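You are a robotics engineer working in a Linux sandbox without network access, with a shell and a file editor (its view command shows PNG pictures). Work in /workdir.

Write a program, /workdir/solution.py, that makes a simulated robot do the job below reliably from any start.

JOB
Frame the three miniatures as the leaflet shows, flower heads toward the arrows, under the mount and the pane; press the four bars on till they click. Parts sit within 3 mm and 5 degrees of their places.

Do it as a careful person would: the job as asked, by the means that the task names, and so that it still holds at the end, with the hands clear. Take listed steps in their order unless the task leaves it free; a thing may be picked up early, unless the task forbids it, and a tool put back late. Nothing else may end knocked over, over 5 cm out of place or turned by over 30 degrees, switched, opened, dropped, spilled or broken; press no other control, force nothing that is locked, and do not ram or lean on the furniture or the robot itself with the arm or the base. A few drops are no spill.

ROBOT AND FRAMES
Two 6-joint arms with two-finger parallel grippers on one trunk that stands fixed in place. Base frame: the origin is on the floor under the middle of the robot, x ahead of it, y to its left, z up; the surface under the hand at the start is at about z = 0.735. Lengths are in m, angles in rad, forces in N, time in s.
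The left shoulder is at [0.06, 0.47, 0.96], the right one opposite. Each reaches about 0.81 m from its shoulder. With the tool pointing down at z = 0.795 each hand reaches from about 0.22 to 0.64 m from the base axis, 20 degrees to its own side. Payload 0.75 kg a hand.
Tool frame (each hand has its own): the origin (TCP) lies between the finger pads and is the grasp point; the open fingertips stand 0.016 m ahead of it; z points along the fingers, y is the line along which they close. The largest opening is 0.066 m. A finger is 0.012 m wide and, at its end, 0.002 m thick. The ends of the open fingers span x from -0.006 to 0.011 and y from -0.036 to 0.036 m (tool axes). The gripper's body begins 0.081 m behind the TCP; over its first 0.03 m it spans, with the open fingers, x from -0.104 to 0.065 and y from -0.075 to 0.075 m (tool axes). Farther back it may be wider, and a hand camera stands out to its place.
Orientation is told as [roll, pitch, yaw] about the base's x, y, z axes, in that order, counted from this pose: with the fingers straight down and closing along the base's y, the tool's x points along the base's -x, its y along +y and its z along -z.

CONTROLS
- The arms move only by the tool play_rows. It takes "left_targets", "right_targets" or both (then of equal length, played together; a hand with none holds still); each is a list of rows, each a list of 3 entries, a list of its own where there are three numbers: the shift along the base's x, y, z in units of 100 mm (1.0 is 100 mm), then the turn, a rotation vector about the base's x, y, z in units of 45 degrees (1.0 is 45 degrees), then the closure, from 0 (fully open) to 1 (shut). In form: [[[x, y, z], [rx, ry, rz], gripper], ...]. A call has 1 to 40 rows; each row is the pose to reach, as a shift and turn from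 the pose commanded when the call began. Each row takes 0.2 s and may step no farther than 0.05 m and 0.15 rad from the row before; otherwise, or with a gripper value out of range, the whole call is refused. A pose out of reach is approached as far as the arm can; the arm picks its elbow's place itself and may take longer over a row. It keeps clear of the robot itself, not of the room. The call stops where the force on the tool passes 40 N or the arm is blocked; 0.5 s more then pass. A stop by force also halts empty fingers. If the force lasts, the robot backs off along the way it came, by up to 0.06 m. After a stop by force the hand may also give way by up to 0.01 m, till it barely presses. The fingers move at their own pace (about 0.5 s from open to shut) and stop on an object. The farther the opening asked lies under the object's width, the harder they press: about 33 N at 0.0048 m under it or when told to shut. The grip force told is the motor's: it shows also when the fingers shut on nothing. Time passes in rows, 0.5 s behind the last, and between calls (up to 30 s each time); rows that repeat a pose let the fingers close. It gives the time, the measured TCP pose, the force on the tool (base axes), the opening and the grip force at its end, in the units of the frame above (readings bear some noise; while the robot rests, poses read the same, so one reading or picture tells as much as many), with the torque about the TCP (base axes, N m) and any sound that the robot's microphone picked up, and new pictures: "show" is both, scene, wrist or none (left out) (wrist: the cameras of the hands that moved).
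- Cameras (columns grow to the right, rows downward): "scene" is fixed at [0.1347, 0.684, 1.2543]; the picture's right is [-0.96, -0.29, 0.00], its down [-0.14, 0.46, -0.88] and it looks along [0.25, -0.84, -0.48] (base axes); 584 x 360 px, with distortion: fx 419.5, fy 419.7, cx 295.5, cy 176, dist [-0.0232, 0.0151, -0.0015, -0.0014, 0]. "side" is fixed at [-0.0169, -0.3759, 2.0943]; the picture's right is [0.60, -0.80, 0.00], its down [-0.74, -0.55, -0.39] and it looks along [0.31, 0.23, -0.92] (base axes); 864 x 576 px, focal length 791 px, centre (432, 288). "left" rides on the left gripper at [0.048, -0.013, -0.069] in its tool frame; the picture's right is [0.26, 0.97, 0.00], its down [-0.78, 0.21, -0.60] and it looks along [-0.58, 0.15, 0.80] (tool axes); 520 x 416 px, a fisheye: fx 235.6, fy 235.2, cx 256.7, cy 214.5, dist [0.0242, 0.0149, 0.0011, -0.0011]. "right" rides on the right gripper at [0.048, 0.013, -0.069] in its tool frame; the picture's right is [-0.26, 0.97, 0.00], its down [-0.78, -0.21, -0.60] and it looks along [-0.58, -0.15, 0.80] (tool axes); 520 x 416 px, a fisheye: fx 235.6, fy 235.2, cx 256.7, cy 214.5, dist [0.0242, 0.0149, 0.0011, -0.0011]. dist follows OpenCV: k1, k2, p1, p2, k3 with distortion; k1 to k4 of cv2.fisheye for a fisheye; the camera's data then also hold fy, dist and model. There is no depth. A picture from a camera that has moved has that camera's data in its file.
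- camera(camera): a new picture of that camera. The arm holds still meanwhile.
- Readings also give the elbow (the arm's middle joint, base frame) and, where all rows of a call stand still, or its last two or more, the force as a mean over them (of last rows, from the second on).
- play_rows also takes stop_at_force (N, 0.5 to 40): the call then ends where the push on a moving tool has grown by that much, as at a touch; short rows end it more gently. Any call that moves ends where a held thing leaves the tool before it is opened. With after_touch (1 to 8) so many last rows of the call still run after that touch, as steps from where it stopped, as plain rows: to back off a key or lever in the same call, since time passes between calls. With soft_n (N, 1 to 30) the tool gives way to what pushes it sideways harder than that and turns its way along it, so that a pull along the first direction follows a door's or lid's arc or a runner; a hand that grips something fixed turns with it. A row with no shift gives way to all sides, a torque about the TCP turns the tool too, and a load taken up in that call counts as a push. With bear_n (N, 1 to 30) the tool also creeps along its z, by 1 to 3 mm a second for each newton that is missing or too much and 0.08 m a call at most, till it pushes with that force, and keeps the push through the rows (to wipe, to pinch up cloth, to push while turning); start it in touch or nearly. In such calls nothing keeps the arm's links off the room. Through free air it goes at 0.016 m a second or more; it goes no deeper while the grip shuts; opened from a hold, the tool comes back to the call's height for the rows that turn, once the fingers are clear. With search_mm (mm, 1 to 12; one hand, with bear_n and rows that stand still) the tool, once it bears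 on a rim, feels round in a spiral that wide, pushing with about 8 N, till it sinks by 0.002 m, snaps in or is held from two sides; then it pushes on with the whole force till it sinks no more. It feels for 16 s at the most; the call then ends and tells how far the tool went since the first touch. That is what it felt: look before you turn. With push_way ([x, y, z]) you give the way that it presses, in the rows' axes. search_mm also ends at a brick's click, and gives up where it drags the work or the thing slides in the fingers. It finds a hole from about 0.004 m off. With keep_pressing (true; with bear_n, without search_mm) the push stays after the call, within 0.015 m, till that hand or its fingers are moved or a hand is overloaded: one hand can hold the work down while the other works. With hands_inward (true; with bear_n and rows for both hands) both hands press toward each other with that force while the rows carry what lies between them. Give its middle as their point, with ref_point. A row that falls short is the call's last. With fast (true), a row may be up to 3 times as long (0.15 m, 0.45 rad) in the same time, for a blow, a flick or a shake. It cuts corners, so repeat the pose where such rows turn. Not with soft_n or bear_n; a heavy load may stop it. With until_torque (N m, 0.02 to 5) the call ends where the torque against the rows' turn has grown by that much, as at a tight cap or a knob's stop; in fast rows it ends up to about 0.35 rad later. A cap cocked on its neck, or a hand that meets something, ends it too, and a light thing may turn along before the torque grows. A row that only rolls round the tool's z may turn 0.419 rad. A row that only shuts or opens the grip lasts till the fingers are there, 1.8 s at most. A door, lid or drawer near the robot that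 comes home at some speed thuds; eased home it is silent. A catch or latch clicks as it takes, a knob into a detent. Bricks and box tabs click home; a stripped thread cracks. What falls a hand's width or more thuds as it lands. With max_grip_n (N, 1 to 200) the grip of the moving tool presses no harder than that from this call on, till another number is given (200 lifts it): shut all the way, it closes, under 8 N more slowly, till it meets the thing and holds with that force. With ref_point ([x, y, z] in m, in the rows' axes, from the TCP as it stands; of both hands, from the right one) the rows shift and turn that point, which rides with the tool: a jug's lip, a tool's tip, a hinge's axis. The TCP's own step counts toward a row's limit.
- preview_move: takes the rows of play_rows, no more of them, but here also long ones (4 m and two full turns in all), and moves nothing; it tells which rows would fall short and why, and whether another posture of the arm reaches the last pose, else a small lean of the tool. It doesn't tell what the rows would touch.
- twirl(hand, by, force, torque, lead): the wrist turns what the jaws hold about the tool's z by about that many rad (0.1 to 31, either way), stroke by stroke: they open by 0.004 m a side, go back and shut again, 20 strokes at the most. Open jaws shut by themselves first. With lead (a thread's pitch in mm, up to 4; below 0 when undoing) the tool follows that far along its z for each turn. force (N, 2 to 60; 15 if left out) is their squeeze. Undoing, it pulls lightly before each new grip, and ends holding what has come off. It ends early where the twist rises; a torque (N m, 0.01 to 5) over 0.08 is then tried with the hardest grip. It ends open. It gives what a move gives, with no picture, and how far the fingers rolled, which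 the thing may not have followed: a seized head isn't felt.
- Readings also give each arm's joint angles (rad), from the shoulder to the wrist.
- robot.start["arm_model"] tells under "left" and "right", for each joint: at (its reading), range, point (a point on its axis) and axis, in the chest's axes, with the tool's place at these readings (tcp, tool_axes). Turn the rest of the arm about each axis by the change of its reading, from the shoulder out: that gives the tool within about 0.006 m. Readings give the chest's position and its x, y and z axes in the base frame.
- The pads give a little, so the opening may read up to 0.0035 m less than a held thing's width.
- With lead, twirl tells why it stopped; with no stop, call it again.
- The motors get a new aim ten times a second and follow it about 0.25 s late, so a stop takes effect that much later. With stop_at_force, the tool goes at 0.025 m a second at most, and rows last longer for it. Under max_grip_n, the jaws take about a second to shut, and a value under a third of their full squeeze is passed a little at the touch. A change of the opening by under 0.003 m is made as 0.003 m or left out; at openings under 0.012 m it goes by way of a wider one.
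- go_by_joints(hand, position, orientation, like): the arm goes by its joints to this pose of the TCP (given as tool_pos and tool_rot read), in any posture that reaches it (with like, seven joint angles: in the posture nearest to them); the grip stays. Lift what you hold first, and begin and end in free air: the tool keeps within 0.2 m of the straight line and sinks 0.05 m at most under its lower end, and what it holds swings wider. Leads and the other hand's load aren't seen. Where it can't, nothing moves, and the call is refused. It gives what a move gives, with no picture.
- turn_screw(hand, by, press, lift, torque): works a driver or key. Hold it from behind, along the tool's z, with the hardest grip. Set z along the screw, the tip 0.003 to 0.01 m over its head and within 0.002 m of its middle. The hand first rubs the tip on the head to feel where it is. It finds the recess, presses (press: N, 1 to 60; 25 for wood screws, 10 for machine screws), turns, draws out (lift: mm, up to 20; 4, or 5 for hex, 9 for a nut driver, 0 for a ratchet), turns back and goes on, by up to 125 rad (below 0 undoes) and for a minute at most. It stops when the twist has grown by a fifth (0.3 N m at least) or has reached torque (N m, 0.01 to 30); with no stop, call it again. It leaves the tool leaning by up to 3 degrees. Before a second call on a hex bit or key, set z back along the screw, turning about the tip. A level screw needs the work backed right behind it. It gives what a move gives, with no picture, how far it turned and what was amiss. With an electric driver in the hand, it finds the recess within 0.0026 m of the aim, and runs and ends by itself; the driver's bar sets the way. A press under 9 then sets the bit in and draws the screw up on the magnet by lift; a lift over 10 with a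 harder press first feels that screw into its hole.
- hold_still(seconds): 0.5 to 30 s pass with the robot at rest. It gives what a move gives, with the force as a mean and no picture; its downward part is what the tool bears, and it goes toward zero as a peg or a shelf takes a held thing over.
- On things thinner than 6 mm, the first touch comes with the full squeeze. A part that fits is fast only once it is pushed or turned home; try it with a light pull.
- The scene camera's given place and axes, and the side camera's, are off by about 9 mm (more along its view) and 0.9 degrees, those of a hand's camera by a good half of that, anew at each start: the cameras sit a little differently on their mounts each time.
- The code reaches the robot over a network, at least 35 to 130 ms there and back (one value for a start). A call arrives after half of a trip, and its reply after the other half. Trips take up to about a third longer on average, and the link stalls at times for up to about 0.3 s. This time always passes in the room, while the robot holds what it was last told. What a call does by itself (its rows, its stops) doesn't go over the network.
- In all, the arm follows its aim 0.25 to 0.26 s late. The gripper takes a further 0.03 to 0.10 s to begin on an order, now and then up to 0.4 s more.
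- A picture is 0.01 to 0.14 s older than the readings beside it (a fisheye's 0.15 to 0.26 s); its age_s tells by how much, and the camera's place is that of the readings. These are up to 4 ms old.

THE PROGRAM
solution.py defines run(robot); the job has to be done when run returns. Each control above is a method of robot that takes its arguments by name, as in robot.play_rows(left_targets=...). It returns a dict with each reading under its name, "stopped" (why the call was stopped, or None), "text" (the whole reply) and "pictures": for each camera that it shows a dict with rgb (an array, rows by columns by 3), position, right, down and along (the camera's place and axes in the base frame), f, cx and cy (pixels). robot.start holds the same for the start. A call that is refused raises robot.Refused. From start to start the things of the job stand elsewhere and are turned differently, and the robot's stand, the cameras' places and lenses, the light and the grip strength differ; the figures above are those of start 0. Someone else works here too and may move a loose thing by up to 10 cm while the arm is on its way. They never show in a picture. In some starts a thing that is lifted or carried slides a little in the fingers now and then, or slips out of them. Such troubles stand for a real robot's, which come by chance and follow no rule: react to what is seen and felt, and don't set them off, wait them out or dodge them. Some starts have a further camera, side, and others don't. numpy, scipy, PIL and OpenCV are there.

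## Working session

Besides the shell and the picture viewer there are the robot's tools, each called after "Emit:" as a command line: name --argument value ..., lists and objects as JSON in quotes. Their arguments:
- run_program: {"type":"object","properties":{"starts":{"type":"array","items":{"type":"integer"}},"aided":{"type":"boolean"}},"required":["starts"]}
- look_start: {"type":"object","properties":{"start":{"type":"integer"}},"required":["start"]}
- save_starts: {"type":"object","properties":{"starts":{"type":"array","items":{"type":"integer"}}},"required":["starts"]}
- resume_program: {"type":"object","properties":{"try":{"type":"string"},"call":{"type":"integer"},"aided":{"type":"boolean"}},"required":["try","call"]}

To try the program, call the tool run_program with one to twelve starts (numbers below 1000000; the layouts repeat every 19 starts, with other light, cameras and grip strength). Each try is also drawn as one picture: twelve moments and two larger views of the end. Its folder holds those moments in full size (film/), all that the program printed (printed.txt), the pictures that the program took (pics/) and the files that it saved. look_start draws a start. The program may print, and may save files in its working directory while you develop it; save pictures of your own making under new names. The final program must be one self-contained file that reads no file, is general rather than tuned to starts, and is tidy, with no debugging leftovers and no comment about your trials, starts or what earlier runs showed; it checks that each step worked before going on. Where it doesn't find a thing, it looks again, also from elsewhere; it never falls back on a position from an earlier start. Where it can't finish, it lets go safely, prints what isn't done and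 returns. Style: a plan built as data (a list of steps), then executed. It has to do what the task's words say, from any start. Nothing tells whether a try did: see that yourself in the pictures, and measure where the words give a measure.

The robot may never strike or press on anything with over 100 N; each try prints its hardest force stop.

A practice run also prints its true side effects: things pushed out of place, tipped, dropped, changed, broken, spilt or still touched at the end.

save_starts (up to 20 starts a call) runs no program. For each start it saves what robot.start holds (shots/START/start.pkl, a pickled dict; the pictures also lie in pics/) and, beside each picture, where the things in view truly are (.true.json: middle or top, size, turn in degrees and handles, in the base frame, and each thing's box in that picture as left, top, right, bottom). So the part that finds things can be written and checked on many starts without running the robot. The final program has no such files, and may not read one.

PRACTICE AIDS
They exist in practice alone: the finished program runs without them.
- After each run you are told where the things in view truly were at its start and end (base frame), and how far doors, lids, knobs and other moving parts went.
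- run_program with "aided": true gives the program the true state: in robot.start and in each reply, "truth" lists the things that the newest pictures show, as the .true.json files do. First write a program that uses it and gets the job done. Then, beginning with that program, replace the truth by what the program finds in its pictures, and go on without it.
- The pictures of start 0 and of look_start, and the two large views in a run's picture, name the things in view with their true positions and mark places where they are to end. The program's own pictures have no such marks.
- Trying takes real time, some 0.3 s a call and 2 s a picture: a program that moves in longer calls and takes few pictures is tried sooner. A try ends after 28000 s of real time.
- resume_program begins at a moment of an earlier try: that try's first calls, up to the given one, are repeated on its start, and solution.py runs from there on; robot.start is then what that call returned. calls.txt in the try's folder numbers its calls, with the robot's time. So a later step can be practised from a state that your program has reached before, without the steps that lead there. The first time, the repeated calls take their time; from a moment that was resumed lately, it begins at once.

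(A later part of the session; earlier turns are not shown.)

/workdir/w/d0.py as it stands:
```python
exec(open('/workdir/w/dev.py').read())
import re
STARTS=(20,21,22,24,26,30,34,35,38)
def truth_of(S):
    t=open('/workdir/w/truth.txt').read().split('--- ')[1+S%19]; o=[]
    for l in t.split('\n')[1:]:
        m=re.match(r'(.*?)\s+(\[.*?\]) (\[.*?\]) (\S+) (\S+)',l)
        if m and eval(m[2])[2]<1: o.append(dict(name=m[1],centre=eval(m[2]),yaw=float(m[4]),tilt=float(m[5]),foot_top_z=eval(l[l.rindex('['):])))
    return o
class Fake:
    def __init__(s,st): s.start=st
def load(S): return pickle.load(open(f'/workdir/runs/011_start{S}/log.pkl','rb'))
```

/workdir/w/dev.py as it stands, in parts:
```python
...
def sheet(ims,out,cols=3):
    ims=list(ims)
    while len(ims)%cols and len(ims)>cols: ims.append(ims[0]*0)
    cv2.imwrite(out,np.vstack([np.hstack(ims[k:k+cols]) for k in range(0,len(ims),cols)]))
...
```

```bash
cd /workdir; cat w/truth.txt | cut -c1-150 | head -80; cat w/x4.py w/x7.py; cat w/s3.py
```

```text
--- 0
triple picture frame         [0.453, -0.128, 0.751] [0.225, 0.095, 0.031] -82.0 0 [0.735, 0.766] 
pink cosmos miniature        [0.368, 0.078, 0.749] [0.042, 0.042, 0.006] -83.0 0 [0.746, 0.752] 
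purple agapanthus miniature  [0.348, 0.237, 0.749] [0.042, 0.042, 0.006] -83.0 0 [0.746, 0.752] 
yellow daisy miniature       [0.358, 0.157, 0.749] [0.042, 0.042, 0.006] -83.0 0 [0.746, 0.752] 
green window mount           [0.442, 0.168, 0.75] [0.19, 0.06, 0.002] -83.0 0 [0.749, 0.751] 
clear pane                   [0.532, 0.179, 0.75] [0.19, 0.06, 0.002] -83.0 0 [0.749, 0.751] 
long frame bar               [0.557, -0.261, 0.746] [0.225, 0.021, 0.013] -92.0 2 [0.735, 0.757] 
long frame bar               [0.454, -0.428, 0.747] [0.225, 0.021, 0.013] -97.0 0 [0.741, 0.754] 
short frame bar              [0.684, -0.451, 0.741] [0.021, 0.052, 0.013] -102.0 0 [0.735, 0.748] 
short frame bar              [0.338, -0.13, 0.741] [0.021, 0.052, 0.013] 25.0 0 [0.735, 0.748] 
board for frame bars         [0.429, -0.425, 0.738] [0.28, 0.25, 0.006] -97.0 0 [0.735, 0.741] 
leaflet                      [0.672, -0.135, 0.882] [0.42, 0.121, 0.295] -90.0 0 [0.735, 1.03] 
board for pictures           [0.442, 0.168, 0.742] [0.28, 0.25, 0.014] -83.0 0 [0.735, 0.749] 
--- 1
triple picture frame         [0.404, -0.03, 0.751] [0.225, 0.095, 0.031] -85.0 0 [0.735, 0.766] 
pink cosmos miniature        [0.327, 0.173, 0.749] [0.042, 0.042, 0.006] -83.0 0 [0.746, 0.752] 
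purple agapanthus miniature  [0.308, 0.331, 0.749] [0.042, 0.042, 0.006] -83.0 0 [0.746, 0.752] 
yellow daisy miniature       [0.318, 0.252, 0.749] [0.042, 0.042, 0.006] -83.0 0 [0.746, 0.752] 
green window mount           [0.402, 0.262, 0.75] [0.19, 0.06, 0.002] -83.0 0 [0.749, 0.751] 
clear pane                   [0.491, 0.272, 0.75] [0.19, 0.06, 0.002] -83.0 0 [0.749, 0.751] 
long frame bar               [0.496, -0.154, 0.746] [0.225, 0.021, 0.013] 89.0 2 [0.735, 0.757] 
long frame bar               [0.4, -0.317, 0.747] [0.225, 0.021, 0.013] -96.0 0 [0.741, 0.754] 
short frame bar              [0.293, -0.298, 0.747] [0.021, 0.052, 0.013] 72.0 0 [0.741, 0.754] 
short frame bar              [0.277, -0.182, 0.747] [0.021, 0.052, 0.013] -142.0 0 [0.741, 0.754] 
board for frame bars         [0.375, -0.314, 0.738] [0.28, 0.25, 0.006] -96.0 0 [0.735, 0.741] 
board for pictures           [0.402, 0.262, 0.742] [0.28, 0.25, 0.014] -83.0 0 [0.735, 0.749] 
leaflet                      [0.622, -0.035, 0.882] [0.42, 0.121, 0.295] -90.0 0 [0.735, 1.03] 
--- 2
triple picture frame         [0.416, -0.122, 0.751] [0.225, 0.095, 0.031] -86.0 0 [0.735, 0.766] 
pink cosmos miniature        [0.306, 0.08, 0.749] [0.042, 0.042, 0.006] -89.0 0 [0.746, 0.752] 
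purple agapanthus miniature  [0.302, 0.24, 0.749] [0.042, 0.042, 0.006] -89.0 0 [0.746, 0.752] 
yellow daisy miniature       [0.304, 0.16, 0.749] [0.042, 0.042, 0.006] -89.0 0 [0.746, 0.752] 
green window mount           [0.389, 0.162, 0.75] [0.19, 0.06, 0.002] -89.0 0 [0.749, 0.751] 
clear pane                   [0.479, 0.164, 0.75] [0.19, 0.06, 0.002] -89.0 0 [0.749, 0.751] 
long frame bar               [0.553, -0.5, 0.746] [0.225, 0.021, 0.013] -129.0 3 [0.735, 0.757] 
long frame bar               [0.425, -0.438, 0.747] [0.225, 0.021, 0.013] -93.0 0 [0.741, 0.754] 
short frame bar              [0.289, -0.076, 0.741] [0.021, 0.052, 0.013] -170.0 0 [0.735, 0.748] 
short frame bar              [0.323, -0.3, 0.747] [0.021, 0.052, 0.013] 102.0 0 [0.741, 0.754] 
board for frame bars         [0.4, -0.437, 0.738] [0.28, 0.25, 0.006] -93.0 0 [0.735, 0.741] 
leaflet                      [0.616, -0.132, 0.882] [0.42, 0.121, 0.295] -91.0 0 [0.735, 1.03] 
board for pictures           [0.389, 0.162, 0.742] [0.28, 0.25, 0.014] -89.0 0 [0.735, 0.749] 
leaflet                      [0.624, -0.365, 1.417] [0.42, 0.121, 0.295] -90.0 0 [1.27, 1.565] 
--- 3
triple picture frame         [0.52, -0.135, 0.751] [0.225, 0.095, 0.031] -90.0 0 [0.735, 0.766] 
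pink cosmos miniature        [0.403, 0.057, 0.749] [0.042, 0.042, 0.006] -86.0 0 [0.746, 0.752] 
purple agapanthus miniature  [0.392, 0.217, 0.749] [0.042, 0.042, 0.006] -86.0 0 [0.746, 0.752] 
yellow daisy miniature       [0.397, 0.137, 0.749] [0.042, 0.042, 0.006] -86.0 0 [0.746, 0.752] 
green window mount           [0.482, 0.143, 0.75] [0.19, 0.06, 0.002] -86.0 0 [0.749, 0.751] 
clear pane                   [0.572, 0.149, 0.75] [0.19, 0.06, 0.002] -86.0 0 [0.749, 0.751] 
long frame bar               [0.573, -0.42, 0.747] [0.225, 0.021, 0.013] -89.0 0 [0.741, 0.754] 
long frame bar               [0.513, -0.42, 0.747] [0.225, 0.021, 0.013] -89.0 0 [0.741, 0.754] 
short frame bar              [0.613, -0.191, 0.741] [0.021, 0.052, 0.013] 80.0 0 [0.735, 0.748] 
short frame bar              [0.408, -0.098, 0.741] [0.021, 0.052, 0.013] 149.0 0 [0.735, 0.748] 
board for pictures           [0.482, 0.143, 0.742] [0.28, 0.25, 0.014] -86.0 0 [0.735, 0.749] 
board for frame bars         [0.489, -0.421, 0.738] [0.28, 0.25, 0.006] -89.0 0 [0.735, 0.741] 
leaflet                      [0.722, -0.135, 0.882] [0.42, 0.121, 0.295] -90.0 0 [0.735, 1.03] 
--- 4
triple picture frame         [0.496, -0.025, 0.751] [0.225, 0.095, 0.031] -92.0 0 [0.735, 0.766] 
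pink cosmos miniature        [0.37, 0.168, 0.749] [0.042, 0.042, 0.006] -87.0 0 [0.746, 0.752] 
purple agapanthus miniature  [0.362, 0.328, 0.749] [0.042, 0.042, 0.006] -87.0 0 [0.746, 0.752] 
yellow daisy miniature       [0.366, 0.248, 0.749] [0.042, 0.042, 0.006] -87.0 0 [0.746, 0.752] 
green window mount           [0.451, 0.252, 0.75] [0.19, 0.06, 0.002] -87.0 0 [0.749, 0.751] 
clear pane                   [0.541, 0.257, 0.75] [0.19, 0.06, 0.002] -87.0 0 [0.749, 0.751] 
long frame bar               [0.543, -0.378, 0.747] [0.225, 0.021, 0.013] -93.0 0 [0.741, 0.754] 
long frame bar               [0.477, -0.33, 0.747] [0.225, 0.021, 0.013] -87.0 0 [0.741, 0.754] 
short frame bar              [0.33, -0.137, 0.741] [0.021, 0.052, 0.013] 35.0 0 [0.735, 0.748] 
short frame bar              [0.395, -0.092, 0.741] [0.021, 0.052, 0.013] 141.0 0 [0.735, 0.748] 
board for pictures           [0.451, 0.252, 0.742] [0.28, 0.25, 0.014] -87.0 0 [0.735, 0.749] 
board for frame bars         [0.452, -0.331, 0.738] [0.28, 0.25, 0.006] -87.0 0 [0.735, 0.741] 
leaflet                      [0.666, -0.045, 0.882] [0.42, 0.121, 0.295] -88.0 0 [0.735, 1.03] 
--- 5
triple picture frame         [0.412, -0.073, 0.751] [0.225, 0.095, 0.031] -91.0 0 [0.735, 0.766] 
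pink cosmos miniature        [0.31, 0.134, 0.749] [0.042, 0.042, 0.006] -94.0 0 [0.746, 0.752] 
purple agapanthus miniature  [0.322, 0.293, 0.749] [0.042, 0.042, 0.006] -94.0 0 [0.746, 0.752] 
yellow daisy miniature       [0.316, 0.213, 0.749] [0.042, 0.042, 0.006] -94.0 0 [0.746, 0.752] 
green window mount           [0.401, 0.207, 0.75] [0.19, 0.06, 0.002] -94.0 0 [0.749, 0.751] 
clear pane                   [0.491, 0.2, 0.75] [0.19, 0.06, 0.002] -94.0 0 [0.749, 0.751] 
long frame bar               [0.244, -0.378, 0.741] [0.225, 0.021, 0.013] 89.0 0 [0.735, 0.748] 
long frame bar               [0.425, -0.37, 0.747] [0.225, 0.021, 0.013] -90.0 0 [0.741, 0.754] 
_nudge=Worker.nudge
def nudge(self,hand,goal,points,free=True):
    a=hand.arm.angles.copy(); e0=(carry(hand.now(),points)-carry(goal,points))*1e3; _nudge(self,hand,goal,points,free); e=(carry(hand.now(),points)-carry(goal,points))*1e3
    print('      n %.1f/%.1f -> %.1f/%.1f'%(abs(e0[:,:2]).max(),e0[:,2].mean(),abs(e[:,:2]).max(),e[:,2].mean()),(hand.arm.angles-a)*1e3)
Worker.nudge=nudge
def bear(w,h,forces):
    for f in forces:
        p0=h.now(); r=w.robot.play_rows(**{h.side+'_targets':[[[0,0,0],[0,0,0],h.arm.closure]]*8},bear_n=f,push_way=[0,0,-1]); h.arm.take(r)
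        print('BEAR',f,gap(p0,h.now())[:3]*1e3,'|',[l for l in r['text'].split('\n') if not re.match(r'(left|right|chest|t:)',l)],r[h.side+'_contact_force'])
        h.arm.aim=h.arm.aim_for(h.arm.angles,np.zeros(6)); h.arm.trail_doubt[:6,:6]+=spread(8,1)
        w.scene.loosen(DBG['part'],spread([.3,.2,1],[.5,.5,.2])); w.scene.loosen(FR,spread([1,1,0],[0,0,.3])); w.look(h)
        if 'click' in r['text']: break
def cart(w,h,depths):
    a0=h.arm.aim; p0=h.now()
    for d in depths:
        ok=h.arm.play([raised(a0,-(d-2)*MM),raised(a0,-d*MM),raised(a0,-d*MM)]); r=h.arm.reply
        print('CART',d,gap(p0,h.now())[:3]*1e3,gap(p0,h.now())[3:]/DEG,'|',[l for l in r['text'].split('\n') if not re.match(r'(left|right|chest|t:)',l)],r[h.side+'_contact_force'])
        if 'click' in r['text'] or not ok: break
    if ok: h.arm.play([a0])
    w.scene.loosen(DBG['part'],spread([.3,.2,1],[.5,.5,.2])); w.scene.loosen(FR,spread([1,1,0],[0,0,.3])); w.look(h)
def tips(w,h,p,u,how):
    g=DBG['leg'].grip; yaw=heading(h.now()); ax=leaning_down(yaw,0)
    at=lambda z: pose(carry(p.now(),[u,0,.0132+z])-ax@FINGERTIPS,ax)
    h.arm.closure=1-.004/FULL_OPENING; w.steer(h,at(.02)); w.look(h); pts=np.array([[.02,0,0],[-.02,.02,0],[-.02,-.02,0]])+FINGERTIPS
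    w.settle(h,at(.003),pts,1*MM,1.5*MM); w.nudge(h,at(-.002),pts,False); w.look(h); print('tip z',(carry(inv(FR.now())@h.now(),FINGERTIPS))*1e3); how(); print('tip z',(carry(inv(FR.now())@h.now(),FINGERTIPS))*1e3)
    w.steer(h,at(.03),False); w.steer(h,at(.04)); w.look(h)
import re
def run(robot):
    global FR
    w=Worker(robot); w.robot=robot; T=things_from_truth(w,robot.start['truth']); fr=FR=T['frame']
    print(np.round(w.left.chain.ranges,2).tolist(),w.left.chain.hand_length)
    for h,yaw in((w.left,-90),(w.right,90)):
        w.park(w.left if h is w.right else w.right)
        s=np.sign(h.chain.shoulder[1]); c=fr.pose[:3,3]
        for dx,dy,z,y in((-.05,.15,.93,0),(0,.1,.87,yaw)):
            w.travel(h,pose((c[0]+dx,c[1]+dy*s,z),leaning_down(y*DEG))); w.look(h)
    for k,n in enumerate(('long2','long1','short2','short1')):
        p=T[n]; p.proud=.0015; leg=best_leg(w.scene,p,p.now(),fr,p.seats())
        if not leg.hand: print('no leg',n); continue
        h=leg.hand
        try:
            w.pick(p,leg); w.lay(p,leg,p.rim)
            if k==0: cart(w,h,(4,7,10,13,16)); w.release(p,leg)
            if k==1: w.release(p,leg); tips(w,h,p,0,lambda:cart(w,h,(4,7,10,13,16)))
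            if k==2: w.release(p,leg); tips(w,h,p,0,lambda:cart(w,h,(4,7,10,13,16)))
            if k==3: bear(w,h,(8,16,24,30)); w.release(p,leg)
        except Trouble as e: print('TROUBLE',e); break
    w.park(w.left); w.park(w.right)
import pickle,re
def run(robot):
    w=Worker(robot); log=[]; f=[t for t in robot.start['truth'] if 'triple' in t['name']]
    if f: fx,fy=f[0]['centre'][:2]
    else: fx,fy=.45,0
    def shot(h,x,y,z,lean):
        w.travel(h,pose((x,y,z),leaning_down(0,lean*DEG))); log.append((h.side,{k:v for k,v in h.arm.reply.items() if k!='pictures'},robot.camera(camera=h.side)['pictures'][h.side]))
    w.park(w.right)
    for h,s in((w.left,1),(w.right,-1)):
        for x,y,z,l in((.3,.08,.98,0),(.43,.08,.97,-20),(.43,.36,.97,-20),(.3,.36,.98,0)): shot(h,x,s*(y+(.05 if s<0 and y>.2 else 0)),z,l)
        if s<0: shot(h,max(fx-.03,.4),fy-.05,.98,-55); shot(h,fx+.04,fy-.13,.86,-40)
        w.park(h)
    pickle.dump((robot.start,log),open('log.pkl','wb'))
    if abs(fx-.404)<.001:
      h=w.left; w.jaws(h,.03); out=[]
      for x in(.235,.23,.225,.22,.215):
        rows=[]
        for p in((.33,.28,.9),(x,.28,.9),(x,.28,.755)):
            d=gap(h.arm.aim,pose(p,leaning_down(-np.pi/2))); rows.append([list(d[:3]*10),list(d[3:]/(45*DEG)),h.arm.closure])
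        print('PROBE',x,robot.preview_move(left_targets=rows)['text'][:120])
exec(open('/workdir/w/s1.py').read().split("if __name__")[0]); exec(open('/workdir/w/ba.py').read())
import io,contextlib
V=[]
for S in (1,15,8):
    with contextlib.redirect_stdout(io.StringIO()): out=replay(S,False)
    V.append(out)
pickle.dump([[(v.rgb.astype(np.uint8),[(t.name,t.slot.start,p,t.pose,ok) for t,p,hd,ok in its]) for v,its in out] for out in V],open('/tmp/v.pkl','wb'))
def collect(names,ref,z,args=(),least=25):
    views=[];poses=[]
    for out in V:
        for v,its in out:
            b=[(t,p) for t,p,hd,ok in its if t.name==ref and ok]
            if not b: continue
            bt,bp=b[0]
            for t,p,hd,ok in its:
                if t.name in names and ok:
                    rel=inv(bt.pose)@t.pose
                    if abs(rel[2,3]*1e3-z)>1.6 or abs(rel[2,0])>.012 or norm(p[:3,3])>.22: continue
                    views.append((v,len(poses),args)); poses.append(bp@flat(rel[0,3],rel[1,3],z*MM,yaw_of(rel)))
    p0=[p.copy() for p in poses]; I=inv(spread([1.5,1.5,1.],[.15,.15,.3]))
    return views,poses,lambda k,p:(six_of(inv(p0[k])@p),I)
_edge=Shape.edge; CNT={}
def edge(self,start,end,outward,outline,crease=None,drop=0.,step=3.,face=Z_AXIS):
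    L=norm(np.array(end,float)-start); L-=2*min(1.5,L/4); n=CNT.setdefault(self.edges,max(1,round(L/step)))
    _edge(self,start,end,outward,outline,crease,drop,L/n,face)
Shape.edge=edge
G=float(sys.argv[1]); _steps=View.steps
def steps(self, pixels, normal, contrast, reach, least):
        across = np.arange(-reach - 2, reach + 2.01, 0.5)
        line = pixels[:, None] + normal[:, None] * across[:, None]
        beside = 1.2 * (normal[:, ::-1] * [1, -1])[:, None]
        colour = sum(self.colours(line + side * beside) for side in (-1, 0, 1)) / 3
        level=colour.mean(1,keepdims=True)+5
        colour=level/G*((colour.clip(0)+1)/level)**G
        rise = 2 * gaussian_filter1d((colour * contrast[:, None]).sum(2), 1.2, axis=1, order=1, mode="nearest")
        before, here, after = rise[:, 3:-5], rise[:, 4:-4], rise[:, 5:-3]
        peak = (here > before) & (here >= after) & (here > least) & self.shows(line[:, 4:-4])
        offset = across[4:-4] + 0.25 * (before - after) / np.minimum(before - 2 * here + after, -1e-6)
        best = np.argsort(-(here * peak), 1)[:, :3]
        return np.take_along_axis(offset, best, 1), np.take_along_axis(here * peak, best, 1)
View.steps=steps
def report(E): CNT.clear(); str({e:(len(r),round(float(np.median(r)),2),round(float(np.median(np.abs(r-np.median(r)))),2)) for e,r in sorted(E.items())})
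def bar(L,du,v,top,body,gold,inset,foot):
    u=L+du; shape=Shape(); shape.box(-u,u,-v,v,0,body); st=3 if u>50 else 2
    shape.rim(-u+inset,u-inset,-gold,gold,top,GOLDEN,sides='vV',step=st)
    shape.rim(-u+inset,u-inset,-gold,gold,top,GOLDEN,sides='uU',step=1.5)
    shape.rim(-u,u,-v,v,body,DARK,BRIGHT,body,sides='vV',step=st)
    shape.rim(-u,u,-v,v,body,DARK,UNSEEN,body,sides='uU',step=1.5)
    shape.rim(-u,u,-v,v,foot,UNSEEN,DARK,sides='vV',step=st)
    shape.rim(-u,u,-v,v,foot,UNSEEN,DARK,sides='uU',step=1.5)
    return shape.done()
for nm,L in (('long',112.5),('short',26.)):
    vs,ps,pr=collect([nm],'boardf',6,(L,)); print(nm,len(vs))
    par,E=bundle(vs,ps,bar,dict(du=0,v=10.5,top=13,body=12,gold=7,inset=1,foot=0),{'*':2,'du':.05,'foot':.01},pr,reaches=(3,3,2,2,2)); report(E)
    sheet([draw(v,[(bar(L,**par),ps[k])],3)[150:900,200:1300] for v,k,a in vs[3::len(vs)//4][:4]],'/workdir/w/%s.png'%'ab'[L<50],2)
vs,ps,pr=collect(['mount'],'boardp',14); par,E=bundle(vs,ps,mount_shape,dict(u=95.,v=30.,top=2.,window=18.5,pitch=60.),{'*':2,'pitch':.01},pr,reaches=(3,3,2,2)); report(E)
vs,ps,pr=collect(['pane'],'boardp',14); par,E=bundle(vs,ps,pane_shape,dict(u=95.,v=30.,top=2.),{'*':2,'v':.01},pr,reaches=(3,3,2,2),least=1); report(E)
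vs,ps,pr=collect(['pink','yellow','purple'],'boardp',11); par,E=bundle(vs,ps,miniature_shape,dict(half=21.,top=6.),{'*':2,'top':.01},pr,reaches=(3,2,2)); report(E)

vs=[];ps=[]
for out in V:
    for v,its in out[::2]:
        for t,p,hd,ok in its:
            if t.name=='frame' and ok and norm(p[:3,3])<.2: vs.append((v,len(ps),())); ps.append(p)
par,E=bundle(vs,ps,frame_shape,dict(FRAME_DIMS),{'*':1,'pitch':.005},None,reaches=(2,2))
```

View /workdir/start0/pics/000_side.png

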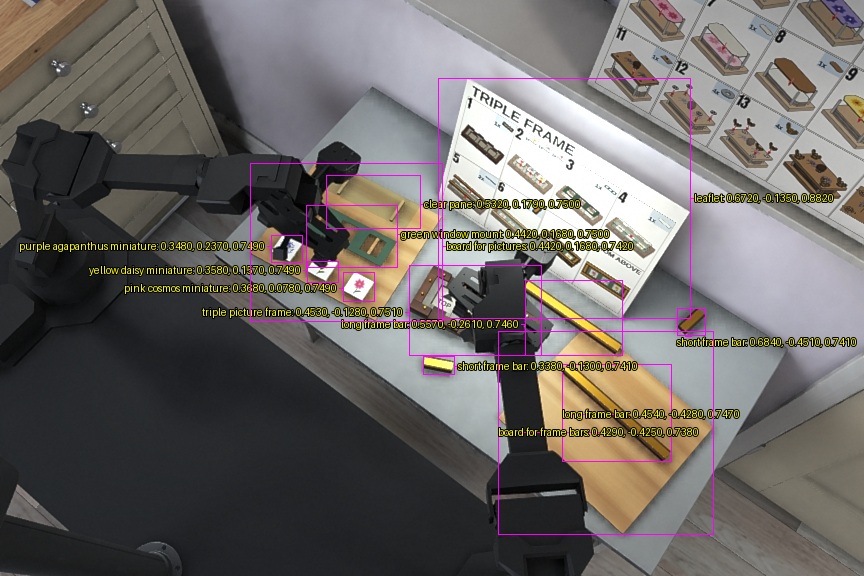

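View /workdir/start0/pics/000_scene.png

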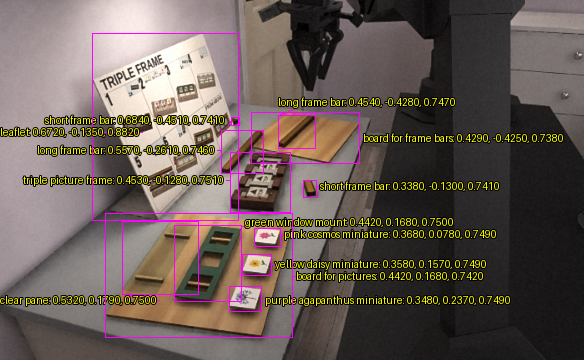

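```bash
cd /workdir; cat > /tmp/lay.py <<'E'
exec(open('/workdir/w/d0.py').read())
for S in range(19):
    T=truth_of(S); s=''
    for t in T:
        n=t['name']; k='F' if 'triple' in n else 'L' if 'long' in n else 'S' if 'short' in n else 'Bp' if 'pictures' in n else 'Bb' if 'board' in n else 'Lf' if 'leaf' in n else None
        if k: s+=' %s(%d,%d,%d%s)'%(k,t['centre'][0]*1e3,t['centre'][1]*1e3,t['yaw'],'' if not t['tilt'] else ' t%d'%t['tilt'])
    print(S,s)
E
python3 /tmp/lay.py; cat > /tmp/v.py <<'E'
exec(open('/workdir/w/d0.py').read())
st,log=load(24)
sheet([cv2.resize(p['rgb'][...,::-1],None,fx=.75,fy=.75) for s,r,p in log]+[cv2.resize(st['pictures'][h]['rgb'][...,::-1],None,fx=.75,fy=.75) for h in('left','right')],'/workdir/w/a.png',4)
E
python3 /tmp/v.py
```

```text
0  F(453,-128,-82) L(557,-261,-92 t2) L(454,-428,-97) S(684,-451,-102) S(338,-130,25) Bb(429,-425,-97) Lf(672,-135,-90) Bp(442,168,-83)
1  F(404,-30,-85) L(496,-154,89 t2) L(400,-317,-96) S(293,-298,72) S(277,-182,-142) Bb(375,-314,-96) Bp(402,262,-83) Lf(622,-35,-90)
2  F(416,-122,-86) L(553,-500,-129 t3) L(425,-438,-93) S(289,-76,-170) S(323,-300,102) Bb(400,-437,-93) Lf(616,-132,-91) Bp(389,162,-89)
3  F(520,-135,-90) L(573,-420,-89) L(513,-420,-89) S(613,-191,80) S(408,-98,149) Bp(482,143,-86) Bb(489,-421,-89) Lf(722,-135,-90)
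4  F(496,-25,-92) L(543,-378,-93) L(477,-330,-87) S(330,-137,35) S(395,-92,141) Bp(451,252,-87) Bb(452,-331,-87) Lf(666,-45,-88)
5  F(412,-73,-91) L(244,-378,89) L(425,-370,-90) S(532,-370,-172 t18) S(364,-287,-81) Bb(400,-370,-90) Bp(401,207,-94) Lf(615,-81,-89)
6  F(501,-76,-96) L(604,-431,-127) L(508,-378,-92) S(403,-395,-131) S(604,-156,101) Bb(483,-378,-92) Lf(722,-85,-90) Bp(507,213,-86)
7  F(473,77,-95) L(617,-180,-179 t2) L(475,-220,-90) S(307,-222,113 t8) S(324,22,156) Bp(458,370,-85) Lf(672,65,-90) Bb(450,-220,-90)
8  F(395,66,-88) L(248,-218,92) L(425,-220,-90) S(480,-104,-123) S(498,-198,100) Bp(385,363,-85) Lf(622,65,-90) Bb(400,-220,-90)
9  F(344,55,-98) L(422,-224,-86) L(362,-228,-86) S(461,45,67) S(225,-227,125) Lf(570,58,-90) Bp(338,352,-90) Bb(337,-230,-86)
10  F(361,64,-94) L(519,-287,-63 t3) L(373,-238,-88) S(459,14,-16) S(322,-175,-33) Lf(559,83,-90) Bp(323,352,-96) Bb(349,-239,-88)
11  F(491,-130,-107) L(540,-487,90) L(503,-422,-93) S(442,-491,-137) S(360,-315,-126) Bp(509,156,-89) Bb(478,-421,-93) Lf(716,-110,-90)
12  F(445,-88,-82) L(535,-439,-172 t2) L(395,-396,-92) S(292,-54,-27) S(321,-448,-47) Bp(412,206,-87) Lf(622,-85,-90) Bb(370,-395,-92)
13  F(464,-32,-88) L(558,-257,-87) L(471,-307,-89) S(305,-121,-96) S(280,-268,21) Bb(446,-307,-89) Lf(672,-35,-90) Bp(449,256,-81)
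14  F(470,65,-90) L(303,-261,-78 t6) L(475,-220,-90) S(356,108,73) S(338,17,-135) Bp(455,358,-93) Bb(450,-220,-90) Lf(672,65,-90)
15  F(405,17,-76) L(253,-257,-74 t6) L(425,-264,-90) S(235,38,-165) S(502,-359,-95) Bp(372,310,-93) Lf(609,-8,-90) Bb(400,-264,-90)
16  F(588,-30,-89) L(421,-139,79 t17) L(575,-320,-90) S(389,-287,78) S(390,-375,-118) Bp(540,246,-88) Bb(550,-320,-90) Lf(766,-18,-90)
17  F(434,-127,-98) L(484,-416,-93) L(425,-412,-93) S(594,-455,-163) S(289,-90,135) Bp(396,161,-86) Lf(614,-131,-89) Bb(400,-411,-93)
18  F(484,25,-88) L(577,-309,-53 t4) L(462,-248,-89) S(341,51,168) S(397,-349,85) Bb(437,-249,-89) Lf(662,19,-91) Bp(421,303,-91)
```

View /workdir/w/a.png

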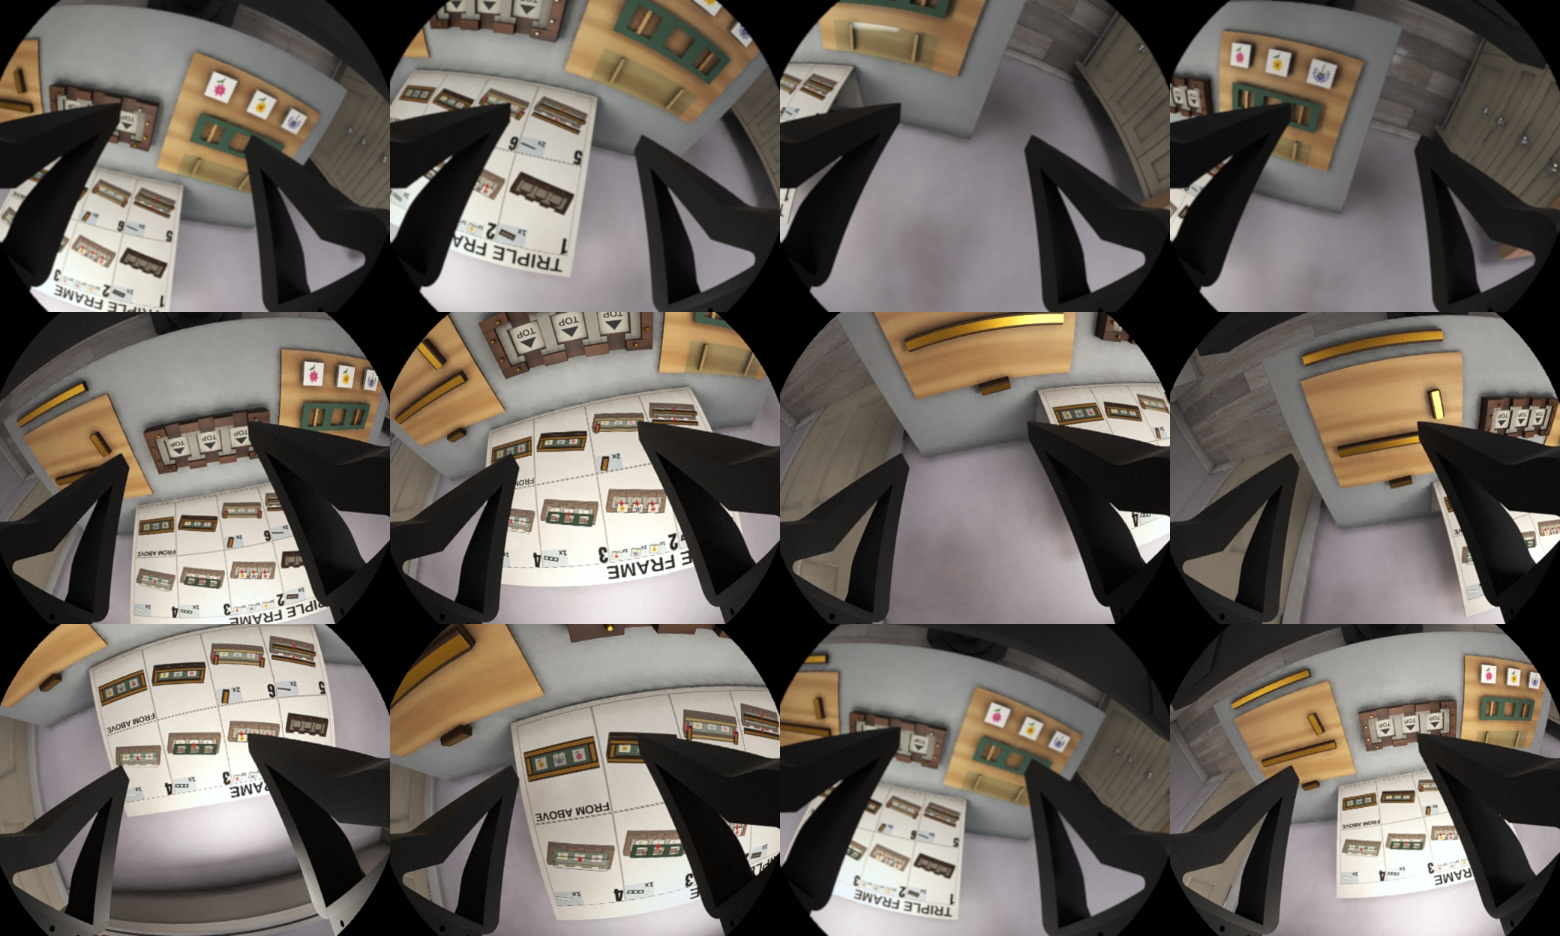

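```bash
cd /workdir; cat > /tmp/v.py <<'E'
exec(open('/workdir/w/d0.py').read())
ims=[]
for S in (20,22,26,30,35,38):
    st,log=load(S); im=log[3][2]['rgb'][...,::-1]
    ims.append(cv2.resize(im[20:170,40:400],None,fx=2,fy=2,interpolation=cv2.INTER_CUBIC))
sheet(ims,'/workdir/w/a.png',2)
E
python3 /tmp/v.py; ls runs/009*/ | head -30
```

```text
L001.jpg
L002.jpg
L003.jpg
L004.jpg
L005.jpg
L006.jpg
L007.jpg
L008.jpg
L009.jpg
L010.jpg
L011.jpg
L012.jpg
L013.jpg
L014.jpg
L015.jpg
L016.jpg
L017.jpg
L018.jpg
L019.jpg
L020.jpg
L021.jpg
L022.jpg
L023.jpg
L024.jpg
L025.jpg
L026.jpg
L027.jpg
L028.jpg
L029.jpg
L030.jpg
```

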